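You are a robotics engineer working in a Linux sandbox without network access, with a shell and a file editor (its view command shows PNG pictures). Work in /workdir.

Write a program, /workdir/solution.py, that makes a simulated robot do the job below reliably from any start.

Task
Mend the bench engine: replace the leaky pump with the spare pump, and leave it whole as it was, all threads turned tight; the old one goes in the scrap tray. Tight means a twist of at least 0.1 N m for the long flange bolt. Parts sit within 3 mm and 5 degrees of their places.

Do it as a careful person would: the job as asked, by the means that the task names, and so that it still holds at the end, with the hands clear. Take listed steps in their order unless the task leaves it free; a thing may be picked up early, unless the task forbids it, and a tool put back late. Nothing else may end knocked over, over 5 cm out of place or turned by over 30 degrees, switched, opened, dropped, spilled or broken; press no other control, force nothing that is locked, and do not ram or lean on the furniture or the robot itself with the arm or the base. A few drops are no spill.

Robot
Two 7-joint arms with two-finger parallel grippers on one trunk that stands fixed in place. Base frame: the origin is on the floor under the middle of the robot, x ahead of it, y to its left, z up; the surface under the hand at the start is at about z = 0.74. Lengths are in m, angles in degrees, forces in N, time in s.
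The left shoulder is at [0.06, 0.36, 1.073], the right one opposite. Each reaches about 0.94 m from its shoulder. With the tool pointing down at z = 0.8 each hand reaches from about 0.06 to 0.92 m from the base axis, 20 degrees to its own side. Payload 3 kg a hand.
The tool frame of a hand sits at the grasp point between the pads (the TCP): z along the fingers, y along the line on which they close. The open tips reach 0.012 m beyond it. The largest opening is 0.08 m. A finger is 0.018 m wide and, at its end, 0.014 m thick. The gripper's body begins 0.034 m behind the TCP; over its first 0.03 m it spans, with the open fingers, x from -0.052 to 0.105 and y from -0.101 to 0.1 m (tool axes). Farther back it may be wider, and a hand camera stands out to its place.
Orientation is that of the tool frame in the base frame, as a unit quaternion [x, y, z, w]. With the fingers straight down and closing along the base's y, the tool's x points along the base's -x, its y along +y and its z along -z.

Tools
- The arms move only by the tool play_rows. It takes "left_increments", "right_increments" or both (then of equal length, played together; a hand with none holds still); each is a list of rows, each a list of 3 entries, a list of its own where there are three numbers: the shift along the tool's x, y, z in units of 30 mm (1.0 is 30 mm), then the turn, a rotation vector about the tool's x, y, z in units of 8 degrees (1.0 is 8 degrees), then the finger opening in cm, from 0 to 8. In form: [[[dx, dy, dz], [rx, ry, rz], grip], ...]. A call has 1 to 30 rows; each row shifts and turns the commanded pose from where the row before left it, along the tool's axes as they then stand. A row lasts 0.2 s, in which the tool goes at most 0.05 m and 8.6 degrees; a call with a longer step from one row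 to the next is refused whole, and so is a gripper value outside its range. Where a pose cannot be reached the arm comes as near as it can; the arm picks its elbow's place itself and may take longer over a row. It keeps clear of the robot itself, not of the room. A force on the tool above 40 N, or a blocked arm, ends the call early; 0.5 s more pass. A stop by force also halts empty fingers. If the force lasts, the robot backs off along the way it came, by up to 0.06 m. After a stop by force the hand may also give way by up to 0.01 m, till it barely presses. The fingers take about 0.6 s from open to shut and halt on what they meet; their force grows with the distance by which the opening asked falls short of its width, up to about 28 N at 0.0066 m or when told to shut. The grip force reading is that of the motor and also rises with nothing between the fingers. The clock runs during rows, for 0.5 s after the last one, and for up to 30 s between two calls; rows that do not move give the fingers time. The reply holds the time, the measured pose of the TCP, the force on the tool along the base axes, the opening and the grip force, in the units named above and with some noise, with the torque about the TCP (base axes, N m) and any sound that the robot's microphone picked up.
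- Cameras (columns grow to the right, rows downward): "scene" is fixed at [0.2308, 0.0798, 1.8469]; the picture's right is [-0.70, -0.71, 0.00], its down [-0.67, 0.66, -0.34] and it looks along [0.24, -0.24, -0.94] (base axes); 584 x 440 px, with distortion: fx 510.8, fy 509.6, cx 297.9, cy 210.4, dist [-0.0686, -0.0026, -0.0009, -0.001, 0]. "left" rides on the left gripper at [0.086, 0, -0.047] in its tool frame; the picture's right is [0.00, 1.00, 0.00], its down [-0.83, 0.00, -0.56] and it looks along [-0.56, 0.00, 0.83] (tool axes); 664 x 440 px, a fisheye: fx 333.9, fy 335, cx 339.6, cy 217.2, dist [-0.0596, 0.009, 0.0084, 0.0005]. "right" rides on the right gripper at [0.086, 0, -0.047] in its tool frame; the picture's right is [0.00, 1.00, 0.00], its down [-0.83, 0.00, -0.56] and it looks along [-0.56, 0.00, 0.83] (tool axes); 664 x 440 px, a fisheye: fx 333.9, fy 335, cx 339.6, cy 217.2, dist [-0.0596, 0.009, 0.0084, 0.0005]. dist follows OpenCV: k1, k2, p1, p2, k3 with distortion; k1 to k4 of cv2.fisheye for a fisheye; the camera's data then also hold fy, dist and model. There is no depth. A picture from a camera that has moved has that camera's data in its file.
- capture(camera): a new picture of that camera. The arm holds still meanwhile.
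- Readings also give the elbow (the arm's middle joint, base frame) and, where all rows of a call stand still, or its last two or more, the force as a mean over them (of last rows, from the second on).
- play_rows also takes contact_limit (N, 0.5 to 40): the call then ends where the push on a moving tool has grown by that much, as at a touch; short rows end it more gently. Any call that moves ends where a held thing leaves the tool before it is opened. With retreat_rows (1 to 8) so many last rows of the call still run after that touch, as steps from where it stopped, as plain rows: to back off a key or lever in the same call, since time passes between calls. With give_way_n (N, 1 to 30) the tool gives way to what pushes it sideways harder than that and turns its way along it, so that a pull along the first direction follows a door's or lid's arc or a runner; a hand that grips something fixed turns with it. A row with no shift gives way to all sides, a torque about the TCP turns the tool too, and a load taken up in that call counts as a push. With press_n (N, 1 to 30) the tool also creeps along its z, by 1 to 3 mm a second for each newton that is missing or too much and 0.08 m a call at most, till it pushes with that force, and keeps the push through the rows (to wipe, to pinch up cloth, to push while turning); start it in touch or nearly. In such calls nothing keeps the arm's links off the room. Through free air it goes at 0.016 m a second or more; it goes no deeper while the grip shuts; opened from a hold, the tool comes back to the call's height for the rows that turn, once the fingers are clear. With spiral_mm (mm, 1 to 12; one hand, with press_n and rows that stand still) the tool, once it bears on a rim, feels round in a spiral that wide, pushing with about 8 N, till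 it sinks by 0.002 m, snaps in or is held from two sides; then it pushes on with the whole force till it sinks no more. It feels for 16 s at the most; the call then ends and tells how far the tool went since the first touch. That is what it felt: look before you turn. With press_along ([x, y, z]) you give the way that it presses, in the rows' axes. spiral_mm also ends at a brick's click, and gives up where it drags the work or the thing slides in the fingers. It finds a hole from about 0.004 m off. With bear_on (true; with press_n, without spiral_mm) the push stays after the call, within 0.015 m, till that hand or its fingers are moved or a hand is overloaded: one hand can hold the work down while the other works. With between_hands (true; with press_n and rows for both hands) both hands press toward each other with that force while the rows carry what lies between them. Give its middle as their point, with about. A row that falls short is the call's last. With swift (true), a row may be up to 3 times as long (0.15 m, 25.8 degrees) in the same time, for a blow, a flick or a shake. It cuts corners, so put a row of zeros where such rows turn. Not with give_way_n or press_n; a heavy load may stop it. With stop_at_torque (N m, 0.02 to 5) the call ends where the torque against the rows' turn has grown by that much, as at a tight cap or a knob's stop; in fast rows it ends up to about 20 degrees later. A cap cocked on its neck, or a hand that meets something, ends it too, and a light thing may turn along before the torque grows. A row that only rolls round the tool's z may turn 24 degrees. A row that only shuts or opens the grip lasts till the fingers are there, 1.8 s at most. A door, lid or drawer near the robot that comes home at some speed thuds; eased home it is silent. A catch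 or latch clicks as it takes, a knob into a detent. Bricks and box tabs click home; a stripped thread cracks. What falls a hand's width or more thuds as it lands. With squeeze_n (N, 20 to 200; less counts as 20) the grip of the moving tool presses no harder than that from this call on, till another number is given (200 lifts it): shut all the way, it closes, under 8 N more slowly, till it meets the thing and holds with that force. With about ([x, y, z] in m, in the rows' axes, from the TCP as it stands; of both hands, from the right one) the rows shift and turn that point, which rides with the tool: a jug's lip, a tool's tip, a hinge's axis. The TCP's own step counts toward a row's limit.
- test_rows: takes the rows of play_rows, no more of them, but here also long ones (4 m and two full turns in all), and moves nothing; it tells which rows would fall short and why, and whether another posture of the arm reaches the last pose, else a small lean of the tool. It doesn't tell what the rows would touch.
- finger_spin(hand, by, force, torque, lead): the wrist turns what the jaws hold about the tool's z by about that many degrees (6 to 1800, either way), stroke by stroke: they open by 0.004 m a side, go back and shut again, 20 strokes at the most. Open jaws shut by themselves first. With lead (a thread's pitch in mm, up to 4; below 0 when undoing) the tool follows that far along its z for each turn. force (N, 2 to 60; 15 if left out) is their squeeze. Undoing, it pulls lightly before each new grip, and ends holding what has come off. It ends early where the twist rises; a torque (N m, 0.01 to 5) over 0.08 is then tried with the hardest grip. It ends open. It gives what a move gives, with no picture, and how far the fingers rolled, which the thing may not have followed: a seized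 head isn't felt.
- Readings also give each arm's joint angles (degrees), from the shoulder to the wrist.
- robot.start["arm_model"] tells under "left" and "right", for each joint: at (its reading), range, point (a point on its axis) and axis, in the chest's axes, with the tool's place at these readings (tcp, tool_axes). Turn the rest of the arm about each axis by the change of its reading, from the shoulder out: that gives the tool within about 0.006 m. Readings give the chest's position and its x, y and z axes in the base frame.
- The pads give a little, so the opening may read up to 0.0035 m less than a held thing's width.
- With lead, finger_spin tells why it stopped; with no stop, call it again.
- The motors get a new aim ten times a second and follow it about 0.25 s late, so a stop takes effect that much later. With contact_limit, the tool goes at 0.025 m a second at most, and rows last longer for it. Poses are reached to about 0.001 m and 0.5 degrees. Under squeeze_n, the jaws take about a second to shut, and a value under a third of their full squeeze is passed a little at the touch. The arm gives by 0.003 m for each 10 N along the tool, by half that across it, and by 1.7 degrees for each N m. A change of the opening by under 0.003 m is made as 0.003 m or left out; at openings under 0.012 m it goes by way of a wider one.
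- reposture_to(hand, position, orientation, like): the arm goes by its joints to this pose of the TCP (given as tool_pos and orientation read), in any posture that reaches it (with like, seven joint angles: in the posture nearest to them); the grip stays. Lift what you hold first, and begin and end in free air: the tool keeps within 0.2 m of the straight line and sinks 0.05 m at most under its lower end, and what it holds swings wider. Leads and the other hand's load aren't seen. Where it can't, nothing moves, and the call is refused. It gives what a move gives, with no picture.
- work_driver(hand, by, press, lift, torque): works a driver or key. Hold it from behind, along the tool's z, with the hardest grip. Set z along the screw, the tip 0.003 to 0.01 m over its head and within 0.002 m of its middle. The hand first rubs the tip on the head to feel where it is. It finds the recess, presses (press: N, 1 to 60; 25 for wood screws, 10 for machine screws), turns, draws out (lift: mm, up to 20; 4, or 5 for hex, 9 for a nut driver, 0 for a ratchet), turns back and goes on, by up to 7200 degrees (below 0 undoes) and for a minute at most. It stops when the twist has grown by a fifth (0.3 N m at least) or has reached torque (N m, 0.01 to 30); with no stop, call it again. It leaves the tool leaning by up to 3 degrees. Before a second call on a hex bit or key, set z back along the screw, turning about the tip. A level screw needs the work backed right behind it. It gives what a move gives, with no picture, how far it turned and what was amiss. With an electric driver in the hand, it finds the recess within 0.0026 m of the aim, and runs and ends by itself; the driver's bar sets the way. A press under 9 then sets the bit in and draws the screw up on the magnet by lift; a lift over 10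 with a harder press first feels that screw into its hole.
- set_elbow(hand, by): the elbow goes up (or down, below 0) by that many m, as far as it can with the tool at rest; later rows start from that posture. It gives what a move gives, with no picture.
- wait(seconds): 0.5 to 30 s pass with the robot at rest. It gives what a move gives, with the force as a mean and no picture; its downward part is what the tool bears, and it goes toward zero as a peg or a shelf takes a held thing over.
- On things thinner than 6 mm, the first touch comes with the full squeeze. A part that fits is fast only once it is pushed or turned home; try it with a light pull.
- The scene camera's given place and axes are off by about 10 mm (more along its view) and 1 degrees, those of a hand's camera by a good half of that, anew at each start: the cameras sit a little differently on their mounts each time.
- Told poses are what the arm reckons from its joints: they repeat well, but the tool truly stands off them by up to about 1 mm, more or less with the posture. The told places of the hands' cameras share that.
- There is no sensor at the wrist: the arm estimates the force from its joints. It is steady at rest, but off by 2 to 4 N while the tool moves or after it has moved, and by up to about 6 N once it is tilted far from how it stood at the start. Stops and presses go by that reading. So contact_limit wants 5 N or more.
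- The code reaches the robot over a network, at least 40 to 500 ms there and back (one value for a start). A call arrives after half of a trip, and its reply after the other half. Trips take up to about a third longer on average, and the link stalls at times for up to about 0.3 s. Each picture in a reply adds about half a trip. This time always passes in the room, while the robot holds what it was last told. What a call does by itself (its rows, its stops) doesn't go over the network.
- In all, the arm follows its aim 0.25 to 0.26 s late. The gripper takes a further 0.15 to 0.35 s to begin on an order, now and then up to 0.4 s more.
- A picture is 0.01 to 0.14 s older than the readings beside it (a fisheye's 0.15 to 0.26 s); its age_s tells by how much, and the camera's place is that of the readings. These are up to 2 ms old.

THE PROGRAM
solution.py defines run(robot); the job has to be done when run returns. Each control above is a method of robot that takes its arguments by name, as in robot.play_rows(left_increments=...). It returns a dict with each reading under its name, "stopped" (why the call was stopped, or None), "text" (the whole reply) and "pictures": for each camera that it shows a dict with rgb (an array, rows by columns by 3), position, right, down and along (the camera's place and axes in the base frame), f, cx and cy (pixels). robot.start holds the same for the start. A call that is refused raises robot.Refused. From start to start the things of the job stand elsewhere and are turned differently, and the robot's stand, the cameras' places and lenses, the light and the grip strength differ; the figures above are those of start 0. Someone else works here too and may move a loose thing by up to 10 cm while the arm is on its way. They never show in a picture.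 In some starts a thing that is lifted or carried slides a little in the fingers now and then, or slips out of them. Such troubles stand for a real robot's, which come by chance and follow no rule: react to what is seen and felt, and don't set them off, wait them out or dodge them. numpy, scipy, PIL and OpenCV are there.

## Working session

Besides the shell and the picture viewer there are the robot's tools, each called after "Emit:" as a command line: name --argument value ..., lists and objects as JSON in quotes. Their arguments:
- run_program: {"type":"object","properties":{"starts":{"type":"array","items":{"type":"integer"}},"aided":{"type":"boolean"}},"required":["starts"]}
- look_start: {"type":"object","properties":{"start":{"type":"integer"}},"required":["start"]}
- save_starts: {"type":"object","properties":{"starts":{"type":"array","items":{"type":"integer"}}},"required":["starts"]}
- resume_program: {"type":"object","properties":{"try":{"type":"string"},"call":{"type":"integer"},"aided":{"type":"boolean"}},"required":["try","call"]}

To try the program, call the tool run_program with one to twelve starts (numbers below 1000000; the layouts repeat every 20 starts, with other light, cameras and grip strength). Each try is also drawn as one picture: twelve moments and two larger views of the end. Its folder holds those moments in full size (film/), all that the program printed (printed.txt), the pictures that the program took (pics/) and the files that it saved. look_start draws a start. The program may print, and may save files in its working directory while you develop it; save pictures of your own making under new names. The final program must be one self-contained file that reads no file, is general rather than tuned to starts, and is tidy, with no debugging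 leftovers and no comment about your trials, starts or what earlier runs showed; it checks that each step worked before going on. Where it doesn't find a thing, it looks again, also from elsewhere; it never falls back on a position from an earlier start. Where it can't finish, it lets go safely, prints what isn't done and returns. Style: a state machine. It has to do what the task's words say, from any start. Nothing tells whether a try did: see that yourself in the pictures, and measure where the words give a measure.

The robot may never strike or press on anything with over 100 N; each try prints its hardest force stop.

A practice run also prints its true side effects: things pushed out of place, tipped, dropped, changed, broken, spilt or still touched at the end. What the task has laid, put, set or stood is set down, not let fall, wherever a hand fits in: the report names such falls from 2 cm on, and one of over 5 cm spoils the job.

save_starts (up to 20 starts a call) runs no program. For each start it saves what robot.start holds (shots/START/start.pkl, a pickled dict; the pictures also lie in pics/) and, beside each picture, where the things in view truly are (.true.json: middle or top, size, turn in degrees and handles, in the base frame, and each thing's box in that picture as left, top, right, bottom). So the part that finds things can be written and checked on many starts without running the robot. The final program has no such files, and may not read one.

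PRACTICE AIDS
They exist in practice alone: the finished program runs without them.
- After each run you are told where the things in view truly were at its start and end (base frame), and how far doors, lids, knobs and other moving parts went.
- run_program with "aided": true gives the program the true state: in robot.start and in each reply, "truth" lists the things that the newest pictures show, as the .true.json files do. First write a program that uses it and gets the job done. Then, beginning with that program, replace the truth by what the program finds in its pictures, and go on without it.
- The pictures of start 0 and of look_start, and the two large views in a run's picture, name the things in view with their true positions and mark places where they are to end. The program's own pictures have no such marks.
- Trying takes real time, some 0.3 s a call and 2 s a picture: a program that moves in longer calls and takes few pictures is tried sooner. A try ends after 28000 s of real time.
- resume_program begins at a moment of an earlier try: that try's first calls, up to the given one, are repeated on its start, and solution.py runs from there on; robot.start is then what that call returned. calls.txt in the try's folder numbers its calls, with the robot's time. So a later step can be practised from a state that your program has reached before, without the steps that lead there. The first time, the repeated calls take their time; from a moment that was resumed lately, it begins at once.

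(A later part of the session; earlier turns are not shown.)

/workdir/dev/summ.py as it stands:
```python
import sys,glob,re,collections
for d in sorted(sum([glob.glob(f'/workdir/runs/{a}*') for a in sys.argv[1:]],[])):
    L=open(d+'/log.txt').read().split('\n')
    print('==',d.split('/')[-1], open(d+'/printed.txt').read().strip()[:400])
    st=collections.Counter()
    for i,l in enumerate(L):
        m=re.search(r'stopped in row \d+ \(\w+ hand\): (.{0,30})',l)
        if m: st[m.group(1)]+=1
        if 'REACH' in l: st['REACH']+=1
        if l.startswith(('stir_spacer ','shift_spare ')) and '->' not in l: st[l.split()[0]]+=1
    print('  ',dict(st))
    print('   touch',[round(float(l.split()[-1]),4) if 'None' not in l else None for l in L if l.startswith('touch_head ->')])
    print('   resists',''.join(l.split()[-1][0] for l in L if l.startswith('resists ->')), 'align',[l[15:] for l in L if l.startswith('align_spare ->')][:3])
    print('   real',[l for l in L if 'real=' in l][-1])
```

View /workdir/runs/022_start13/film.png

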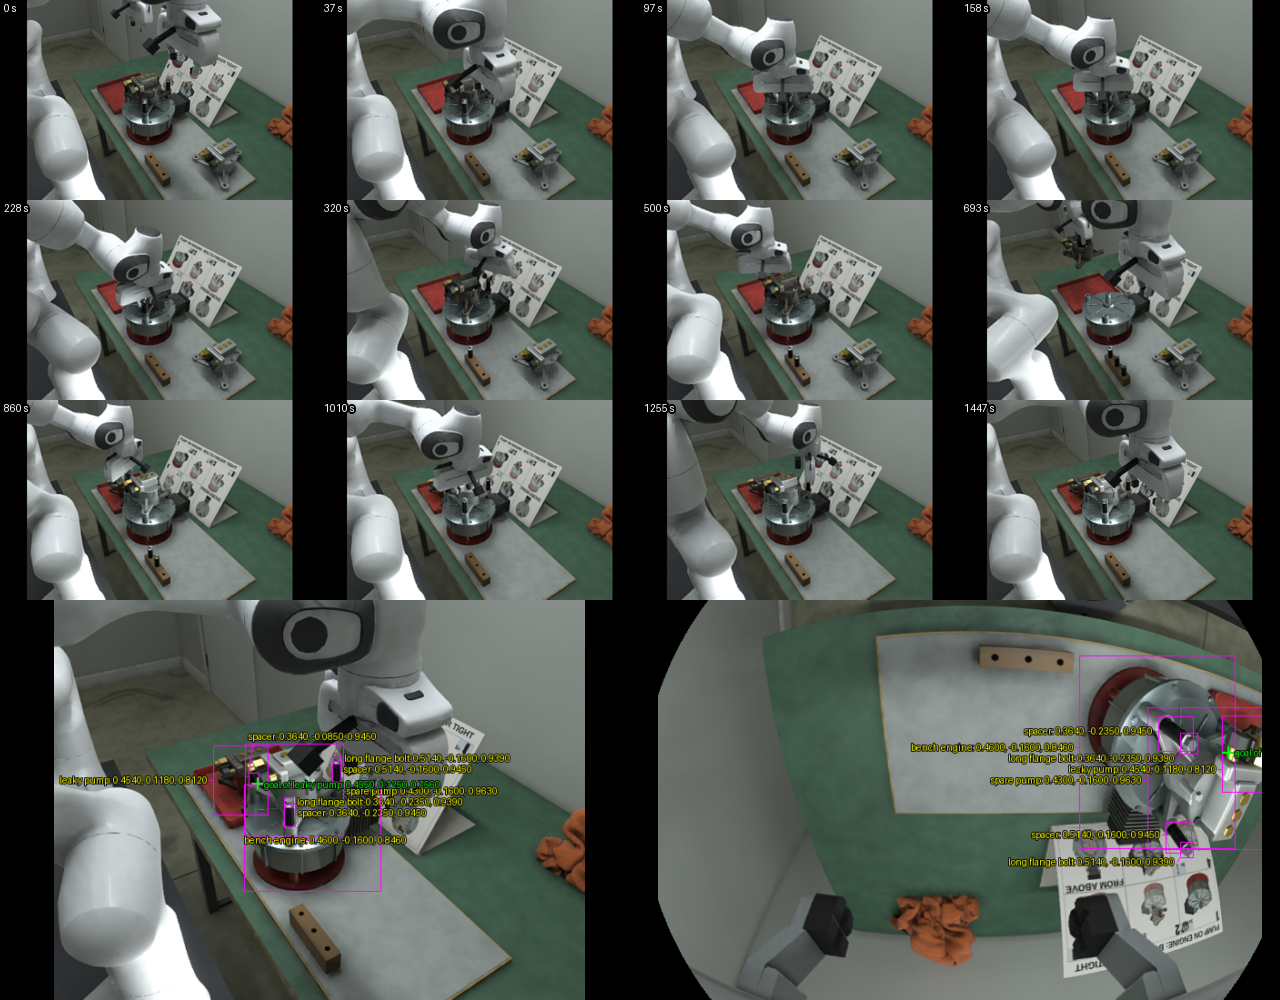

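Emit:
run_program --starts '[100,102,103,105,106,108,109,110,112,116,119,133]' --aided true

```text
start 100: the program ran to its end; ended at 1304 s after 528 calls; force stops 0; side effects: none; picture: runs/023_start100/film.png
truly, at the start (base frame, m): spare pump middle [0.586, -0.455, 0.808], turned 171.0 degrees; spacer middle [0.514, -0.035, 0.945], turned -90.0 degrees; spacer middle [0.514, -0.185, 0.945], turned -90.0 degrees; spacer middle [0.664, -0.11, 0.945], turned -90.0 degrees; long flange bolt middle [0.514, -0.035, 0.939], turned -90.0 degrees; long flange bolt middle [0.514, -0.185, 0.939], turned -90.0 degrees; long flange bolt middle [0.664, -0.11, 0.939], turned -90.0 degrees; leaky pump middle [0.58, -0.11, 0.963], turned -90.0 degrees; swap scrap top [0.605, 0.175, 0.756], turned -90.0 degrees; scrap tray middle [0.605, 0.175, 0.767], turned -90.0 degrees; bench engine middle [0.61, -0.11, 0.846], turned -90.0 degrees
truly, at the end (base frame, m): spare pump middle [0.58, -0.11, 0.963], turned -90.0 degrees; spacer middle [0.515, -0.035, 0.945], turned -91.0 degrees; spacer middle [0.514, -0.185, 0.945], turned -90.0 degrees; spacer middle [0.664, -0.11, 0.945], turned -92.0 degrees; long flange bolt middle [0.514, -0.035, 0.939], turned 45.0 degrees; long flange bolt middle [0.514, -0.185, 0.939], turned 41.0 degrees; long flange bolt middle [0.664, -0.11, 0.939], turned 35.0 degrees; leaky pump middle [0.606, 0.17, 0.812], turned -90.0 degrees; swap scrap top [0.605, 0.175, 0.756], turned -90.0 degrees; bench engine middle [0.61, -0.11, 0.846], turned -90.0 degrees
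Done: the spare pump is on, its bolts are tight and the leaky pump is in the scrap tray.

start 102: the program ran to its end; ended at 1246 s after 559 calls; force stops 0; side effects: none; picture: runs/023_start102/film.png
truly, at the start (base frame, m): spare pump middle [0.513, -0.338, 0.808], turned 148.0 degrees; spacer middle [0.464, 0.115, 0.945], turned -90.0 degrees; spacer middle [0.464, -0.035, 0.945], turned -90.0 degrees; spacer middle [0.614, 0.04, 0.945], turned -90.0 degrees; long flange bolt middle [0.464, 0.115, 0.939], turned -90.0 degrees; long flange bolt middle [0.464, -0.035, 0.939], turned -90.0 degrees; long flange bolt middle [0.614, 0.04, 0.939], turned -90.0 degrees; leaky pump middle [0.53, 0.04, 0.963], turned -90.0 degrees; swap scrap top [0.555, 0.325, 0.756], turned -90.0 degrees; bench engine middle [0.56, 0.04, 0.846], turned -90.0 degrees
truly, at the end (base frame, m): spare pump middle [0.531, 0.04, 0.963], turned -90.0 degrees; spacer middle [0.465, 0.115, 0.945], turned -90.0 degrees; spacer middle [0.465, -0.035, 0.945], turned -90.0 degrees; spacer middle [0.615, 0.04, 0.945], turned -90.0 degrees; long flange bolt middle [0.465, 0.115, 0.939], turned 21.0 degrees; long flange bolt middle [0.465, -0.035, 0.939], turned 55.0 degrees; long flange bolt middle [0.615, 0.04, 0.939], turned 39.0 degrees; leaky pump middle [0.556, 0.319, 0.812], turned -90.0 degrees; swap scrap top [0.555, 0.325, 0.756], turned -90.0 degrees; bench engine middle [0.561, 0.04, 0.846], turned -90.0 degrees
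Done: the spare pump is on, its bolts are tight and the leaky pump is in the scrap tray.

start 103: the program ran to its end; ended at 1309 s after 524 calls; force stops 0; side effects: none; picture: runs/023_start103/film.png
truly, at the start (base frame, m): spare pump middle [0.613, -0.451, 0.808], turned -150.0 degrees; spacer middle [0.514, 0.015, 0.945], turned -90.0 degrees; spacer middle [0.514, -0.135, 0.945], turned -90.0 degrees; spacer middle [0.664, -0.06, 0.945], turned -90.0 degrees; long flange bolt middle [0.514, 0.015, 0.939], turned -90.0 degrees; long flange bolt middle [0.514, -0.135, 0.939], turned -90.0 degrees; long flange bolt middle [0.664, -0.06, 0.939], turned -90.0 degrees; leaky pump middle [0.58, -0.06, 0.963], turned -90.0 degrees; swap scrap top [0.605, 0.225, 0.756], turned -90.0 degrees; bench engine middle [0.61, -0.06, 0.846], turned -90.0 degrees
truly, at the end (base frame, m): spare pump middle [0.58, -0.06, 0.963], turned -90.0 degrees; spacer middle [0.514, 0.016, 0.945], turned -91.0 degrees; spacer middle [0.514, -0.135, 0.945], turned -91.0 degrees; spacer middle [0.664, -0.06, 0.945], turned -91.0 degrees; long flange bolt middle [0.514, 0.015, 0.939], turned 63.0 degrees; long flange bolt middle [0.514, -0.135, 0.939], turned 66.0 degrees; long flange bolt middle [0.664, -0.06, 0.939], turned 43.0 degrees; leaky pump middle [0.605, 0.222, 0.812], turned -90.0 degrees; swap scrap top [0.605, 0.225, 0.756], turned -90.0 degrees; bench engine middle [0.61, -0.06, 0.846], turned -90.0 degrees
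Done: the spare pump is on, its bolts are tight and the leaky pump is in the scrap tray.

start 105: the program ran to its end; ended at 1178 s after 526 calls; force stops 0; side effects: none; picture: runs/023_start105/film.png
truly, at the start (base frame, m): spare pump middle [0.537, -0.47, 0.808], turned -6.0 degrees; spacer middle [0.464, -0.085, 0.945], turned -90.0 degrees; spacer middle [0.464, -0.235, 0.945], turned -90.0 degrees; spacer middle [0.614, -0.16, 0.945], turned -90.0 degrees; long flange bolt middle [0.464, -0.085, 0.939], turned -90.0 degrees; long flange bolt middle [0.464, -0.235, 0.939], turned -90.0 degrees; long flange bolt middle [0.614, -0.16, 0.939], turned -90.0 degrees; leaky pump middle [0.53, -0.16, 0.963], turned -90.0 degrees; swap scrap top [0.555, 0.125, 0.756], turned -90.0 degrees; bench engine middle [0.56, -0.16, 0.846], turned -90.0 degrees
truly, at the end (base frame, m): spare pump middle [0.53, -0.16, 0.963], turned -90.0 degrees; spacer middle [0.464, -0.085, 0.945], turned -90.0 degrees; spacer middle [0.463, -0.235, 0.945], turned -90.0 degrees; spacer middle [0.614, -0.161, 0.945], turned -90.0 degrees; long flange bolt middle [0.464, -0.085, 0.939], turned 67.0 degrees; long flange bolt middle [0.464, -0.235, 0.939], turned 30.0 degrees; long flange bolt middle [0.614, -0.16, 0.939], turned 36.0 degrees; leaky pump middle [0.554, 0.119, 0.812], turned -90.0 degrees; swap scrap top [0.555, 0.125, 0.756], turned -90.0 degrees; bench engine middle [0.56, -0.16, 0.846], turned -90.0 degrees
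Done: the spare pump is on, its bolts are tight and the leaky pump is in the scrap tray.

start 106: the program ran to its end; ended at 1266 s after 529 calls; force stops 0; side effects: none; picture: runs/023_start106/film.png
truly, at the start (base frame, m): spare pump middle [0.612, -0.512, 0.808], turned -170.0 degrees; spacer middle [0.514, -0.035, 0.945], turned -90.0 degrees; spacer middle [0.514, -0.185, 0.945], turned -90.0 degrees; spacer middle [0.664, -0.11, 0.945], turned -90.0 degrees; long flange bolt middle [0.514, -0.035, 0.939], turned -90.0 degrees; long flange bolt middle [0.514, -0.185, 0.939], turned -90.0 degrees; long flange bolt middle [0.664, -0.11, 0.939], turned -90.0 degrees; leaky pump middle [0.58, -0.11, 0.963], turned -90.0 degrees; swap scrap top [0.605, 0.175, 0.756], turned -90.0 degrees; bench engine middle [0.61, -0.11, 0.846], turned -90.0 degrees
truly, at the end (base frame, m): spare pump middle [0.58, -0.109, 0.963], turned -90.0 degrees; spacer middle [0.514, -0.034, 0.945], turned -91.0 degrees; spacer middle [0.514, -0.184, 0.945], turned -90.0 degrees; spacer middle [0.665, -0.11, 0.945], turned -91.0 degrees; long flange bolt middle [0.514, -0.035, 0.939], turned 63.0 degrees; long flange bolt middle [0.514, -0.185, 0.939], turned 65.0 degrees; long flange bolt middle [0.664, -0.11, 0.939], turned 35.0 degrees; leaky pump middle [0.605, 0.169, 0.812], turned -90.0 degrees; swap scrap top [0.605, 0.175, 0.756], turned -90.0 degrees; bench engine middle [0.61, -0.11, 0.846], turned -90.0 degrees
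Done: the spare pump is on, its bolts are tight and the leaky pump is in the scrap tray.

start 108: the program ran to its end; ended at 1275 s after 571 calls; force stops 0; side effects: none; picture: runs/023_start108/film.png
truly, at the start (base frame, m): spare pump middle [0.523, -0.454, 0.808], turned 123.0 degrees; spacer middle [0.464, -0.035, 0.945], turned -90.0 degrees; spacer middle [0.464, -0.185, 0.945], turned -90.0 degrees; spacer middle [0.614, -0.11, 0.945], turned -90.0 degrees; long flange bolt middle [0.464, -0.035, 0.939], turned -90.0 degrees; long flange bolt middle [0.464, -0.185, 0.939], turned -90.0 degrees; long flange bolt middle [0.614, -0.11, 0.939], turned -90.0 degrees; leaky pump middle [0.53, -0.11, 0.963], turned -90.0 degrees; swap scrap top [0.555, 0.175, 0.756], turned -90.0 degrees; bench engine middle [0.56, -0.11, 0.846], turned -90.0 degrees
truly, at the end (base frame, m): spare pump middle [0.53, -0.11, 0.963], turned -90.0 degrees; spacer middle [0.464, -0.035, 0.945], turned -91.0 degrees; spacer middle [0.465, -0.185, 0.945], turned -90.0 degrees; spacer middle [0.614, -0.11, 0.945], turned -91.0 degrees; long flange bolt middle [0.464, -0.035, 0.939], turned 28.0 degrees; long flange bolt middle [0.464, -0.185, 0.939], turned 165.0 degrees; long flange bolt middle [0.614, -0.11, 0.939], turned 30.0 degrees; leaky pump middle [0.554, 0.17, 0.812], turned -90.0 degrees; swap scrap top [0.555, 0.175, 0.756], turned -90.0 degrees; bench engine middle [0.56, -0.11, 0.846], turned -90.0 degrees
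Trying again: the right bolt did not come out with its spacer.
Done: the spare pump is on, its bolts are tight and the leaky pump is in the scrap tray.

start 109: the program ran to its end; ended at 1317 s after 560 calls; force stops 0; side effects: none; picture: runs/023_start109/film.png
truly, at the start (base frame, m): spare pump middle [0.546, -0.259, 0.808], turned 165.0 degrees; spacer middle [0.414, 0.165, 0.945], turned -90.0 degrees; spacer middle [0.414, 0.015, 0.945], turned -90.0 degrees; spacer middle [0.564, 0.09, 0.945], turned -90.0 degrees; long flange bolt middle [0.414, 0.165, 0.939], turned -90.0 degrees; long flange bolt middle [0.414, 0.015, 0.939], turned -90.0 degrees; long flange bolt middle [0.564, 0.09, 0.939], turned -90.0 degrees; leaky pump middle [0.48, 0.09, 0.963], turned -90.0 degrees; swap scrap top [0.505, 0.375, 0.756], turned -90.0 degrees; bench engine middle [0.51, 0.09, 0.846], turned -90.0 degrees; scrap tray middle [0.505, 0.375, 0.767], turned -90.0 degrees
truly, at the end (base frame, m): spare pump middle [0.48, 0.09, 0.963], turned -90.0 degrees; spacer middle [0.414, 0.165, 0.945], turned -90.0 degrees; spacer middle [0.414, 0.016, 0.945], turned -90.0 degrees; spacer middle [0.565, 0.09, 0.945], turned -91.0 degrees; long flange bolt middle [0.414, 0.165, 0.939], turned 55.0 degrees; long flange bolt middle [0.414, 0.015, 0.939], turned 65.0 degrees; long flange bolt middle [0.564, 0.09, 0.939], turned 35.0 degrees; leaky pump middle [0.503, 0.372, 0.812], turned -90.0 degrees; swap scrap top [0.505, 0.375, 0.756], turned -90.0 degrees; bench engine middle [0.51, 0.09, 0.846], turned -90.0 degrees
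Done: the spare pump is on, its bolts are tight and the leaky pump is in the scrap tray.

start 110: the program ran to its end; ended at 1275 s after 554 calls; force stops 0; side effects: none; picture: runs/023_start110/film.png
truly, at the start (base frame, m): spare pump middle [0.527, -0.366, 0.808], turned 103.0 degrees; spacer middle [0.464, 0.015, 0.945], turned -90.0 degrees; spacer middle [0.464, -0.135, 0.945], turned -90.0 degrees; spacer middle [0.614, -0.06, 0.945], turned -90.0 degrees; long flange bolt middle [0.464, 0.015, 0.939], turned -90.0 degrees; long flange bolt middle [0.464, -0.135, 0.939], turned -90.0 degrees; long flange bolt middle [0.614, -0.06, 0.939], turned -90.0 degrees; leaky pump middle [0.53, -0.06, 0.963], turned -90.0 degrees; swap scrap top [0.555, 0.225, 0.756], turned -90.0 degrees; bench engine middle [0.56, -0.06, 0.846], turned -90.0 degrees; scrap tray middle [0.555, 0.225, 0.767], turned -90.0 degrees
truly, at the end (base frame, m): spare pump middle [0.53, -0.06, 0.963], turned -90.0 degrees; spacer middle [0.464, 0.015, 0.945], turned -93.0 degrees; spacer middle [0.464, -0.135, 0.945], turned -90.0 degrees; spacer middle [0.614, -0.06, 0.945], turned -90.0 degrees; long flange bolt middle [0.464, 0.015, 0.939], turned 44.0 degrees; long flange bolt middle [0.464, -0.135, 0.939], turned 57.0 degrees; long flange bolt middle [0.614, -0.06, 0.939], turned 48.0 degrees; leaky pump middle [0.553, 0.219, 0.812], turned -90.0 degrees; swap scrap top [0.555, 0.225, 0.756], turned -90.0 degrees; bench engine middle [0.56, -0.06, 0.846], turned -90.0 degrees
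Trying again: the left bolt did not come out of the rack.
Done: the spare pump is on, its bolts are tight and the leaky pump is in the scrap tray.

start 112: the program ran to its end; ended at 1177 s after 530 calls; force stops 0; side effects: none; picture: runs/023_start112/film.png
truly, at the start (base frame, m): spare pump middle [0.508, -0.29, 0.808], turned -13.0 degrees; spacer middle [0.464, 0.115, 0.945], turned -90.0 degrees; spacer middle [0.464, -0.035, 0.945], turned -90.0 degrees; spacer middle [0.614, 0.04, 0.945], turned -90.0 degrees; long flange bolt middle [0.464, 0.115, 0.939], turned -90.0 degrees; long flange bolt middle [0.464, -0.035, 0.939], turned -90.0 degrees; long flange bolt middle [0.614, 0.04, 0.939], turned -90.0 degrees; leaky pump middle [0.53, 0.04, 0.963], turned -90.0 degrees; swap scrap top [0.555, 0.325, 0.756], turned -90.0 degrees; bench engine middle [0.56, 0.04, 0.846], turned -90.0 degrees
truly, at the end (base frame, m): spare pump middle [0.53, 0.039, 0.963], turned -90.0 degrees; spacer middle [0.463, 0.115, 0.945], turned -90.0 degrees; spacer middle [0.464, -0.035, 0.945], turned -90.0 degrees; spacer middle [0.613, 0.039, 0.945], turned -90.0 degrees; long flange bolt middle [0.464, 0.115, 0.939], turned 63.0 degrees; long flange bolt middle [0.464, -0.035, 0.939], turned 70.0 degrees; long flange bolt middle [0.614, 0.04, 0.939], turned 54.0 degrees; leaky pump middle [0.554, 0.319, 0.812], turned -90.0 degrees; swap scrap top [0.555, 0.325, 0.756], turned -90.0 degrees; bench engine middle [0.56, 0.04, 0.846], turned -90.0 degrees
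Done: the spare pump is on, its bolts are tight and the leaky pump is in the scrap tray.

start 116: the program ran to its end; ended at 1162 s after 535 calls; force stops 0; side effects: none; picture: runs/023_start116/film.png
truly, at the start (base frame, m): spare pump middle [0.523, -0.318, 0.808], turned -4.0 degrees; spacer middle [0.414, 0.065, 0.945], turned -90.0 degrees; spacer middle [0.414, -0.085, 0.945], turned -90.0 degrees; spacer middle [0.564, -0.01, 0.945], turned -90.0 degrees; long flange bolt middle [0.414, 0.065, 0.939], turned -90.0 degrees; long flange bolt middle [0.414, -0.085, 0.939], turned -90.0 degrees; long flange bolt middle [0.564, -0.01, 0.939], turned -90.0 degrees; leaky pump middle [0.48, -0.01, 0.963], turned -90.0 degrees; swap scrap top [0.505, 0.275, 0.756], turned -90.0 degrees; bench engine middle [0.51, -0.01, 0.846], turned -90.0 degrees; pump change leaflet middle [0.812, 0.003, 0.873], turned -96.0 degrees; scrap tray middle [0.505, 0.275, 0.767], turned -90.0 degrees
truly, at the end (base frame, m): spare pump middle [0.48, -0.01, 0.963], turned -90.0 degrees; spacer middle [0.413, 0.065, 0.945], turned -90.0 degrees; spacer middle [0.414, -0.085, 0.945], turned -91.0 degrees; spacer middle [0.564, -0.01, 0.945], turned -90.0 degrees; long flange bolt middle [0.414, 0.065, 0.939], turned 67.0 degrees; long flange bolt middle [0.414, -0.085, 0.939], turned 44.0 degrees; long flange bolt middle [0.564, -0.01, 0.939], turned 36.0 degrees; leaky pump middle [0.504, 0.27, 0.812], turned -90.0 degrees; swap scrap top [0.505, 0.275, 0.756], turned -90.0 degrees; bench engine middle [0.51, -0.01, 0.846], turned -90.0 degrees
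Done: the spare pump is on, its bolts are tight and the leaky pump is in the scrap tray.

start 119: the program ran to its end; ended at 1223 s after 530 calls; force stops 0; side effects: none; picture: runs/023_start119/film.png
truly, at the start (base frame, m): spare pump middle [0.581, -0.35, 0.808], turned -153.0 degrees; spacer middle [0.464, 0.065, 0.945], turned -90.0 degrees; spacer middle [0.464, -0.085, 0.945], turned -90.0 degrees; spacer middle [0.614, -0.01, 0.945], turned -90.0 degrees; long flange bolt middle [0.464, 0.065, 0.939], turned -90.0 degrees; long flange bolt middle [0.464, -0.085, 0.939], turned -90.0 degrees; long flange bolt middle [0.614, -0.01, 0.939], turned -90.0 degrees; leaky pump middle [0.53, -0.01, 0.963], turned -90.0 degrees; swap scrap top [0.555, 0.275, 0.756], turned -90.0 degrees; scrap tray middle [0.555, 0.275, 0.767], turned -90.0 degrees; bench engine middle [0.56, -0.01, 0.846], turned -90.0 degrees
truly, at the end (base frame, m): spare pump middle [0.529, -0.01, 0.963], turned -90.0 degrees; spacer middle [0.464, 0.066, 0.945], turned -90.0 degrees; spacer middle [0.464, -0.085, 0.945], turned -90.0 degrees; spacer middle [0.614, -0.01, 0.945], turned -90.0 degrees; long flange bolt middle [0.464, 0.065, 0.939], turned 69.0 degrees; long flange bolt middle [0.464, -0.085, 0.939], turned 52.0 degrees; long flange bolt middle [0.614, -0.01, 0.939], turned 25.0 degrees; leaky pump middle [0.554, 0.269, 0.812], turned -90.0 degrees; swap scrap top [0.555, 0.275, 0.756], turned -90.0 degrees; bench engine middle [0.56, -0.01, 0.846], turned -90.0 degrees
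Done: the spare pump is on, its bolts are tight and the leaky pump is in the scrap tray.

start 133: the program ran to its end; ended at 1247 s after 531 calls; force stops 0; side effects: none; picture: runs/023_start133/film.png
truly, at the start (base frame, m): spare pump middle [0.554, -0.476, 0.808], turned -88.0 degrees; spacer middle [0.364, -0.085, 0.945], turned -90.0 degrees; spacer middle [0.364, -0.235, 0.945], turned -90.0 degrees; spacer middle [0.514, -0.16, 0.945], turned -90.0 degrees; long flange bolt middle [0.364, -0.085, 0.939], turned -90.0 degrees; long flange bolt middle [0.364, -0.235, 0.939], turned -90.0 degrees; long flange bolt middle [0.514, -0.16, 0.939], turned -90.0 degrees; leaky pump middle [0.43, -0.16, 0.963], turned -90.0 degrees; swap scrap top [0.455, 0.125, 0.756], turned -90.0 degrees; bench engine middle [0.46, -0.16, 0.846], turned -90.0 degrees; scrap tray middle [0.455, 0.125, 0.767], turned -90.0 degrees
truly, at the end (base frame, m): spare pump middle [0.43, -0.16, 0.963], turned -90.0 degrees; spacer middle [0.363, -0.085, 0.945], turned -90.0 degrees; spacer middle [0.364, -0.234, 0.945], turned -90.0 degrees; spacer middle [0.514, -0.16, 0.945], turned -90.0 degrees; long flange bolt middle [0.364, -0.085, 0.939], turned 69.0 degrees; long flange bolt middle [0.364, -0.235, 0.939], turned 51.0 degrees; long flange bolt middle [0.514, -0.16, 0.939], turned 43.0 degrees; leaky pump middle [0.453, 0.121, 0.812], turned -90.0 degrees; swap scrap top [0.455, 0.125, 0.756], turned -90.0 degrees; bench engine middle [0.46, -0.16, 0.846], turned -90.0 degrees
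Done: the spare pump is on, its bolts are tight and the leaky pump is in the scrap tray.
```

```bash
cd /workdir; python3 dev/summ.py 023
```

```text
== 023_start100 Done: the spare pump is on, its bolts are tight and the leaky pump is in the scrap tray.
   {'the force on the tool changed ': 52}
   touch [0.9909, 0.9983, 0.8599, 0.9911, 0.9984, 0.8598, 0.9909, 0.9984, 0.8601, 0.9985, 0.9957, 0.9986, 0.9955, 0.9983, 0.9954, 0.9909, 0.991, 0.991]
   resists TTTTTTTTT align ['fetch_bolt Place(xy=array([ 0.5632, -0.1099]), yaw=np.float64(-0.3309374317037254))']
   real touch_head left t=1288 real=1356
== 023_start102 Done: the spare pump is on, its bolts are tight and the leaky pump is in the scrap tray.
   {'the force on the tool changed ': 56, 'stir_spacer': 1}
   touch [0.9912, 0.9986, 0.884, 0.8603, 0.991, 0.9987, 0.8603, 0.9909, 0.9983, 0.8602, 0.9987, 0.9958, 0.9986, 0.9959, 0.9985, 0.996, 0.9911, 0.9913, 0.9913]
   resists TTTTTTTTT align ['fetch_bolt Place(xy=array([0.5166, 0.0395]), yaw=np.float64(0.23588845284849716))']
   real touch_head left t=1232 real=1259
== 023_start103 Done: the spare pump is on, its bolts are tight and the leaky pump is in the scrap tray.
   {'the force on the tool changed ': 52}
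   touch [0.9905, 0.9981, 0.8596, 0.9906, 0.998, 0.8596, 0.9907, 0.9981, 0.8599, 0.9979, 0.9952, 0.9982, 0.9953, 0.9981, 0.9951, 0.9906, 0.9905, 0.9906]
   resists TTTTTTTTT align ['fetch_bolt Place(xy=array([ 0.5635, -0.0601]), yaw=np.float64(-0.4177670195990262))']
   real touch_head left t=1294 real=1256
== 023_start105 Done: the spare pump is on, its bolts are tight and the leaky pump is in the scrap tray.
   {'the force on the tool changed ': 52}
   touch [0.9905, 0.9979, 0.8595, 0.9906, 0.9981, 0.8598, 0.9907, 0.9981, 0.8596, 0.9981, 0.9951, 0.998, 0.9952, 0.9982, 0.9952, 0.9908, 0.9904, 0.9906]
   resists TTTTTTTTT align ['fetch_bolt Place(xy=array([ 0.5141, -0.1603]), yaw=np.float64(0.10558419090798617))']
   real touch_head left t=1164 real=1206
== 023_start106 Done: the spare pump is on, its bolts are tight and the leaky pump is in the scrap tray.
   {'the force on the tool changed ': 52}
   touch [0.9906, 0.9982, 0.8597, 0.9908, 0.9983, 0.8597, 0.9906, 0.9981, 0.8598, 0.998, 0.9952, 0.9981, 0.9953, 0.9979, 0.9954, 0.9906, 0.9906, 0.9906]
   resists TTTTTTTTT align ['fetch_bolt Place(xy=array([ 0.5643, -0.1092]), yaw=np.float64(0.05964686924534938))']
   real touch_head left t=1251 real=1307
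== 023_start108 Trying again: the right bolt did not come out with its spacer.
Done: the spare pump is on, its bolts are tight and the leaky pump is in the scrap tray.
   {'the force on the tool changed ': 58}
   touch [0.9909, 0.9984, 0.9986, 0.9985, 0.8602, 0.9913, 0.9985, 0.86, 0.9909, 0.9986, 0.8601, 0.9985, 0.9957, 0.9984, 0.9957, 0.9983, 0.9959, 0.991, 0.9912, 0.9911]
   resists TTTTTTTTT align ['fetch_bolt Place(xy=array([ 0.5148, -0.1091]), yaw=np.float64(0.5995422299633402))']
   real touch_head left t=1261 real=1352
== 023_start109 Done: the spare pump is on, its bolts are tight and the leaky pump is in the scrap tray.
   {'the force on the tool changed ': 52}
   touch [0.9906, 0.998, 0.8594, 0.9901, 0.9975, 0.8599, 0.9918, 0.9991, 0.8596, 0.9976, 0.9951, 0.9974, 0.9949, 0.9982, 0.9952, 0.9903, 0.9902, 0.9904]
   resists TTTTTTFFFFTTT align ['fetch_bolt Place(xy=array([0.4644, 0.0903]), yaw=np.float64(0.061340850572358656))']
   real touch_head left t=1301 real=1313
== 023_start110 Trying again: the left bolt did not come out of the rack.
Done: the spare pump is on, its bolts are tight and the leaky pump is in the scrap tray.
   {'the force on the tool changed ': 54}
   touch [0.9908, 0.9982, 0.86, 0.9911, 0.9983, 0.8599, 0.991, 0.9984, 0.86, 0.9983, 0.9956, 0.9981, 0.9956, 0.9984, 0.9955, 0.991, 0.9908, 0.9909]
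   resists TTTTTTTTT align ['fetch_bolt Place(xy=array([ 0.5146, -0.0599]), yaw=np.float64(0.28592297026280933))']
   real touch_head left t=1261 real=1320
== 023_start112 Done: the spare pump is on, its bolts are tight and the leaky pump is in the scrap tray.
   {'the force on the tool changed ': 52}
   touch [0.9909, 0.9985, 0.86, 0.991, 0.9986, 0.8598, 0.9906, 0.998, 0.8599, 0.9985, 0.9957, 0.9983, 0.9958, 0.9985, 0.9956, 0.9912, 0.991, 0.9911]
   resists TTTTTTTTT align ['fetch_bolt Place(xy=array([0.5135, 0.0399]), yaw=np.float64(-0.18699262954905851))']
   real touch_head left t=1164 real=1283
== 023_start116 Done: the spare pump is on, its bolts are tight and the leaky pump is in the scrap tray.
   {'the force on the tool changed ': 52}
   touch [0.9905, 0.9982, 0.8596, 0.9905, 0.998, 0.8596, 0.9909, 0.9981, 0.8595, 0.9981, 0.9953, 0.9981, 0.9953, 0.9982, 0.9951, 0.9907, 0.9907, 0.9905]
   resists TTTTTTTTT align ['fetch_bolt Place(xy=array([ 0.4639, -0.0097]), yaw=np.float64(-0.21486374099419808))']
   real touch_head left t=1150 real=1231
== 023_start119 Done: the spare pump is on, its bolts are tight and the leaky pump is in the scrap tray.
   {'the force on the tool changed ': 52}
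   touch [0.9908, 0.998, 0.8598, 0.9906, 0.9982, 0.8598, 0.9908, 0.9981, 0.8598, 0.9983, 0.9952, 0.9983, 0.9953, 0.9982, 0.9953, 0.9907, 0.9906, 0.9909]
   resists TTTTTTTTT align ['fetch_bolt Place(xy=array([ 0.5134, -0.0104]), yaw=np.float64(0.2662102651111377))']
   real touch_head left t=1208 real=1255
== 023_start133 Done: the spare pump is on, its bolts are tight and the leaky pump is in the scrap tray.
   {'the force on the tool changed ': 52}
   touch [0.9908, 0.9983, 0.8612, 0.9908, 0.9984, 0.8612, 0.991, 0.9983, 0.8599, 0.9984, 0.9956, 0.9995, 0.9955, 0.9996, 0.9954, 0.9907, 0.9909, 0.9908]
   resists TTTTTTTTT align ['fetch_bolt Place(xy=array([ 0.4133, -0.1588]), yaw=np.float64(0.25198731504061356))']
   real touch_head left t=1232 real=1295
```

```bash
cd /workdir; c() { cut -c1-190; }; echo 108; grep -n -m1 "^lift_bolt" runs/023_start108/log.txt; awk '/^lift_bolt right t/{n++} n==1{print; if(/^feel_bolt/) exit}' runs/023_start108/log.txt | c; echo 110;  awk '/^fetch_bolt left t/{n++} n>=1{print; if(/^insert_bolt/) exit}' runs/023_start110/log.txt | c; echo 102; grep "^survey ->" runs/023_start102/log.txt;  awk '/^lift_bolt right t/{n++} n>=1{print; if(/^park_bolt ->/) exit}' runs/023_start102/log.txt | c
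```

```text
108
73:lift_bolt right t=187 real=210
lift_bolt right t=187 real=210
  [188] r n1  p[ 0.4646 -0.184   1.0035] e[-0.1  0.1 90.5] F[0.1, -1.7, 0.0] w0.0279 g0.0  
  [189] r n1  p[ 0.4638 -0.1846  1.0055] e[-0.1  0.1 90.5] F[0.3, -1.6, 0.1] w0.0279 g0.1  
  [192] r n9 8 p[ 0.4641 -0.1843  0.9702] e[-0.1  0.1 90.5] F[-3.1, 0.0, -0.6] w0.0279 g0.1  
  [193] r n1  p[ 0.464  -0.1844  0.9701] e[-0.1  0.1 90.5] F[-3.1, -0.1, -0.2] w0.017 g42.2  
  [196] r n13 10 p[ 0.4636 -0.1848  1.02  ] e[-0.1  0.1 90.5] F[-1.9, -1.4, -1.6] w0.0152 g41.8  
  [199] r n18 10 p[ 0.4642 -0.1847  0.9857] e[-0.1  0.1 90.5] F[-2.1, -2.0, -0.5] w0.0152 g41.7 stopped in row 13 (right hand): the force on the tool changed by as much as 
  [201] r n7 10 p[ 0.4642 -0.1847  0.9857] e[-0.1  0.1 90.5] F[-1.8, -1.9, -0.1] w0.0152 g41.9 stopped in row 3 (right hand): the force on the tool changed by as much as  
  [202] r n1  p[ 0.4639 -0.1843  0.9858] e[-0.1  0.1 90.5] F[-1.6, -1.9, -0.8] w0.0282 g0.1  
  [203] r n1  p[ 0.4637 -0.184   1.0154] e[-0.1  0.1 90.5] F[-2.4, -0.7, -1.3] w0.0282 g0.1  
lift_bolt -> feel_bolt
     T long flange bolt [0.464, -0.185, 0.946] 143.0 0
feel_bolt right t=203 real=231
110
fetch_bolt left t=668 real=707
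  [673] r n13  p[ 0.4292 -0.3203  1.1092] e[-0.2  0.  90.2] F[2.9, 1.4, -0.6] w0.0659 g0.1  
  [674] r n1  p[ 0.4294 -0.3204  1.1092] e[-0.1  0.1 89.9] F[2.2, 1.4, -0.5] w0.0279 g0.1  
  [677] r n10  p[ 0.4291 -0.3206  0.8739] e[-0.   0.2 89.9] F[2.1, 1.0, 2.3] w0.0279 g0.0  
  [679] r n9 8 p[ 0.4297 -0.3209  0.8387] e[-0.1  0.1 89.9] F[1.3, -0.6, 0.3] w0.0279 g0.1  
  [681] r n1  p[ 0.4295 -0.3209  0.8387] e[-0.   0.2 89.9] F[1.3, -0.3, 0.0] w0.0175 g22.0  
  [684] r n13 10 p[ 0.4294 -0.3207  0.8881] e[-0.   0.2 89.9] F[2.8, 1.5, -1.6] w0.012 g21.9  
  [687] r n18 10 p[ 0.43   -0.3208  0.8574] e[-0.1  0.1 89.9] F[1.9, 2.4, 1.3] w0.012 g21.8 stopped in row 12 (right hand): the force on the tool changed by as much as 
  [688] r n8 10 p[ 0.4298 -0.3205  0.8569] e[-0.   0.2 89.9] F[1.7, 0.4, -0.3] w0.012 g21.7 stopped in row 3 (right hand): the force on the tool changed by as much as  
  [690] r n1  p[ 0.4298 -0.3205  0.8572] e[-0.1  0.1 89.9] F[1.7, 0.7, 0.2] w0.0279 g0.0  
  [691] r n1  p[ 0.4291 -0.3214  0.8876] e[-0.1  0.1 89.9] F[1.6, 2.1, -1.9] w0.0279 g0.1  
fetch_bolt -> fetch_bolt
     T spacer [0.429, -0.321, 0.814] -93.0 0
     T long flange bolt [0.43, -0.321, 0.808] 149.0 0
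fetch_bolt left t=691 real=726
  [692] r n1  p[ 0.4298 -0.3206  0.8747] e[-0.1  0.1 89.9] F[2.0, 0.9, 2.1] w0.0279 g0.1  
  [695] r n9 8 p[ 0.4299 -0.321   0.8396] e[-0.1  0.1 89.9] F[2.1, 1.8, 1.0] w0.0279 g0.1  
  [696] r n1  p[ 0.4298 -0.321   0.8397] e[-0.1  0.1 89.9] F[1.8, 1.7, 1.2] w0.0175 g21.9  
  [699] r n13 10 p[ 0.4292 -0.321   0.8885] e[-0.1  0.1 89.9] F[1.9, 1.1, -3.2] w0.0175 g22.3  
fetch_bolt -> insert_bolt
     T spacer [0.429, -0.321, 0.864] -93.0 1
     T long flange bolt [0.429, -0.321, 0.857] 150.0 1
insert_bolt left t=699 real=736
102
survey -> check_rack Place(xy=array([0.5155, 0.0399]), yaw=np.float64(0.016997186337725165)) Place(xy=array([ 0.4325, -0.1752]), yaw=np.float64(89.92141824527293)) [ 0.0037 -0.0019 -0.0048 -0.0099  0.0105  0.0109] Place(xy=array([0.5554, 0.3219]), yaw=np.float64(0.0))
lift_bolt right t=181 real=190
  [182] r n1  p[ 0.4658 -0.0349  1.0055] e[-0.2 -0.1 90. ] F[-0.1, 1.0, -2.3] w0.0 g26.4  
  [184] r n1  p[ 0.4658 -0.0349  1.0054] e[-0.2 -0.1 90. ] F[0.0, 1.1, -2.4] w0.0279 g0.0  
  [184] r n1  p[ 0.4649 -0.0356  1.0056] e[-0.3 -0.2 90. ] F[2.4, 1.0, -1.9] w0.0279 g0.0  
  [187] r n9 8 p[ 0.465  -0.0354  0.9709] e[-0.2 -0.1 90. ] F[1.6, 0.2, 1.3] w0.0279 g0.1  
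  [188] r n1  p[ 0.465  -0.0354  0.971 ] e[-0.2 -0.1 90. ] F[1.6, 0.1, 1.1] w0.0174 g34.1  
  [191] r n13 10 p[ 0.4647 -0.0357  1.0197] e[-0.2 -0.1 90. ] F[1.1, 1.1, -3.3] w0.0174 g34.3  
lift_bolt -> park_bolt
     T spacer [0.464, -0.035, 0.994] -90.0 0
     T long flange bolt [0.464, -0.035, 0.988] 179.0 0
park_bolt right t=191 real=201
stand_spacer right t=191 real=201
  [193] r n3  p[ 0.4644 -0.0359  1.1094] e[-0.2 -0.1 90. ] F[0.2, 0.9, -2.3] w0.0174 g34.2  
  [194] r n3  p[ 0.4324 -0.1308  1.109 ] e[-0.2 -0.1 89.8] F[2.5, 0.9, -0.4] w0.0174 g34.1  
  [197] r n10  p[ 0.432  -0.13    0.8754] e[-0.3 -0.2 90. ] F[1.6, 0.9, 0.3] w0.0174 g33.2  
  [201] r n18 6 p[ 0.4334 -0.13    0.8395] e[-0.2 -0.2 90. ] F[0.8, 0.6, 1.5] w0.0174 g33.6 stopped in row 16 (right hand): the force on the tool changed by as much as 
  [202] r n4 6 p[ 0.4333 -0.13    0.8395] e[-0.3 -0.2 90. ] F[0.7, 0.3, 1.7] w0.0174 g33.7 stopped in row 2 (right hand): the force on the tool changed by as much as  
  [203] r n1  p[ 0.4333 -0.13    0.8395] e[-0.2 -0.2 90.1] F[1.1, 0.4, 1.6] w0.0282 g0.0  
stand_spacer -> [ 0.4333 -0.13    0.839 ]
     T spacer [0.433, -0.13, 0.814] -90.0 0
     T long flange bolt [0.432, -0.13, 0.832] 179.0 1
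touch_head right t=203 real=221
  [205] r n3  p[ 0.4335 -0.1302  0.8898] e[ 0.1  0.1 90.2] F[0.8, 0.5, -1.5] w0.0282 g0.0  
  [206] r n1  p[ 0.4334 -0.1302  0.8896] e[ 0.2  0.1 90.2] F[0.5, 0.7, -1.4] w0.0 g24.8  
  [207] r n1  p[ 0.4334 -0.1302  0.8897] e[ 0.2  0.1 90.2] F[0.6, 0.7, -1.4] w0.0 g24.8  
  [208] r n15 6 p[ 0.4335 -0.1301  0.8841] e[ 0.2  0.1 90.2] F[0.6, 0.6, 1.7] w0.0 g24.0 stopped in row 5 (right hand): the force on the tool changed by as much as  
  [210] r n12 6 p[ 0.4339 -0.1298  0.884 ] e[ 0.   0.  90.2] F[1.1, 0.9, 0.5] w0.0 g24.8 stopped in row 3 (right hand): the force on the tool changed by as much as  
  [210] r n1  p[ 0.4338 -0.1296  0.8894] e[ 0.   0.  90.2] F[1.4, 0.6, -0.9] w0.0 g24.6  
touch_head -> 0.884
stir_spacer right t=210 real=229
  [212] r n1  p[ 0.4337 -0.1296  0.8893] e[ 0.   0.  90.2] F[1.2, 0.8, -0.9] w0.0279 g0.1  
  [213] r n1  p[ 0.4331 -0.1302  0.8893] e[ 0.   0.  89.5] F[0.6, 2.3, -1.9] w0.0279 g0.0  
  [217] r n17 8 p[ 0.4332 -0.1301  0.84  ] e[ 0.   0.  89.6] F[0.5, 0.9, 3.1] w0.0279 g0.0  
  [218] r n1  p[ 0.4331 -0.1301  0.8401] e[ 0.   0.  89.6] F[0.2, 1.0, 3.2] w0.0174 g33.7  
  [219] r n1 8 p[ 0.4344 -0.1304  0.8421] e[ 0.   0.  89.6] F[0.2, 0.1, 0.0] w0.0174 g34.5  
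  [220] r n1 8 p[ 0.4337 -0.1297  0.8418] e[ 0.   0.  89.6] F[0.1, 0.6, -0.6] w0.0174 g34.2  
  [221] r n1 8 p[ 0.4333 -0.1285  0.8417] e[ 0.   0.  89.6] F[-0.3, 0.6, -0.6] w0.0174 g34.2  
  [222] r n1 8 p[ 0.4323 -0.1291  0.8424] e[ 0.   0.  89.6] F[0.7, 0.6, -0.7] w0.0174 g34.2  
  [222] r n1 8 p[ 0.4315 -0.1295  0.8421] e[ 0.   0.  89.6] F[0.5, 0.4, -0.9] w0.0174 g34.6  
  [223] r n1 8 p[ 0.432  -0.1306  0.8419] e[ 0.   0.  89.6] F[1.4, 1.2, -0.7] w0.0174 g33.7  
  [224] r n1 8 p[ 0.4325 -0.1314  0.8416] e[ 0.   0.  89.6] F[1.8, 2.2, 0.0] w0.0174 g33.8  
  [225] r n1 8 p[ 0.4333 -0.1315  0.8418] e[ 0.3  0.  89.6] F[-2.2, 2.0, 0.2] w0.0174 g34.0  
  [226] r n1 8 p[ 0.4335 -0.1306  0.8418] e[ 0.4  0.1 89.6] F[-2.9, -0.4, -0.3] w0.0174 g33.8  
  [227] r n1 8 p[ 0.4334 -0.1301  0.8417] e[ 0.3  0.  89.6] F[-2.2, -0.4, 0.5] w0.0174 g33.9  
  [228] r n3 6 p[ 0.4334 -0.1302  0.8404] e[ 0.4  0.1 89.6] F[0.1, 0.5, 0.8] w0.0174 g34.0 stopped in row 3 (right hand): the force on the tool changed by as much as  
  [229] r n2 6 p[ 0.4331 -0.1299  0.8404] e[ 0.1  0.2 89.6] F[0.1, -0.4, 1.1] w0.0174 g34.1 stopped in row 2 (right hand): the force on the tool changed by as much as  
  [230] r n1  p[ 0.4345 -0.1302  0.8403] e[-0.4 -0.1 89.6] F[0.7, 1.3, 0.0] w0.0282 g0.0  
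stir_spacer -> None
touch_head right t=230 real=254
  [231] r n3  p[ 0.4341 -0.1303  0.8895] e[-0.4 -0.1 89.5] F[0.8, 0.6, -1.0] w0.0282 g0.0  
  [233] r n1  p[ 0.4341 -0.1303  0.8895] e[-0.4 -0.1 89.5] F[0.7, 0.6, -0.9] w0.0 g24.7  
  [234] r n1  p[ 0.4333 -0.1306  0.8895] e[-0.4 -0.1 90.2] F[1.5, 0.6, 0.0] w0.0 g24.8  
  [237] r n15 6 p[ 0.4335 -0.1304  0.8603] e[-0.2 -0.1 90. ] F[1.1, 0.7, 2.1] w0.0 g24.9 stopped in row 14 (right hand): the force on the tool changed by as much as 
  [238] r n3 6 p[ 0.434  -0.1303  0.8603] e[-0.  -0.2 90.2] F[0.7, 1.5, 1.5] w0.0 g25.1 stopped in row 3 (right hand): the force on the tool changed by as much as  
  [239] r n1  p[ 0.4338 -0.1306  0.8652] e[-0.  -0.2 90.2] F[0.6, 0.2, -1.6] w0.0 g24.6  
touch_head -> 0.8603
park_bolt -> check_rack
```

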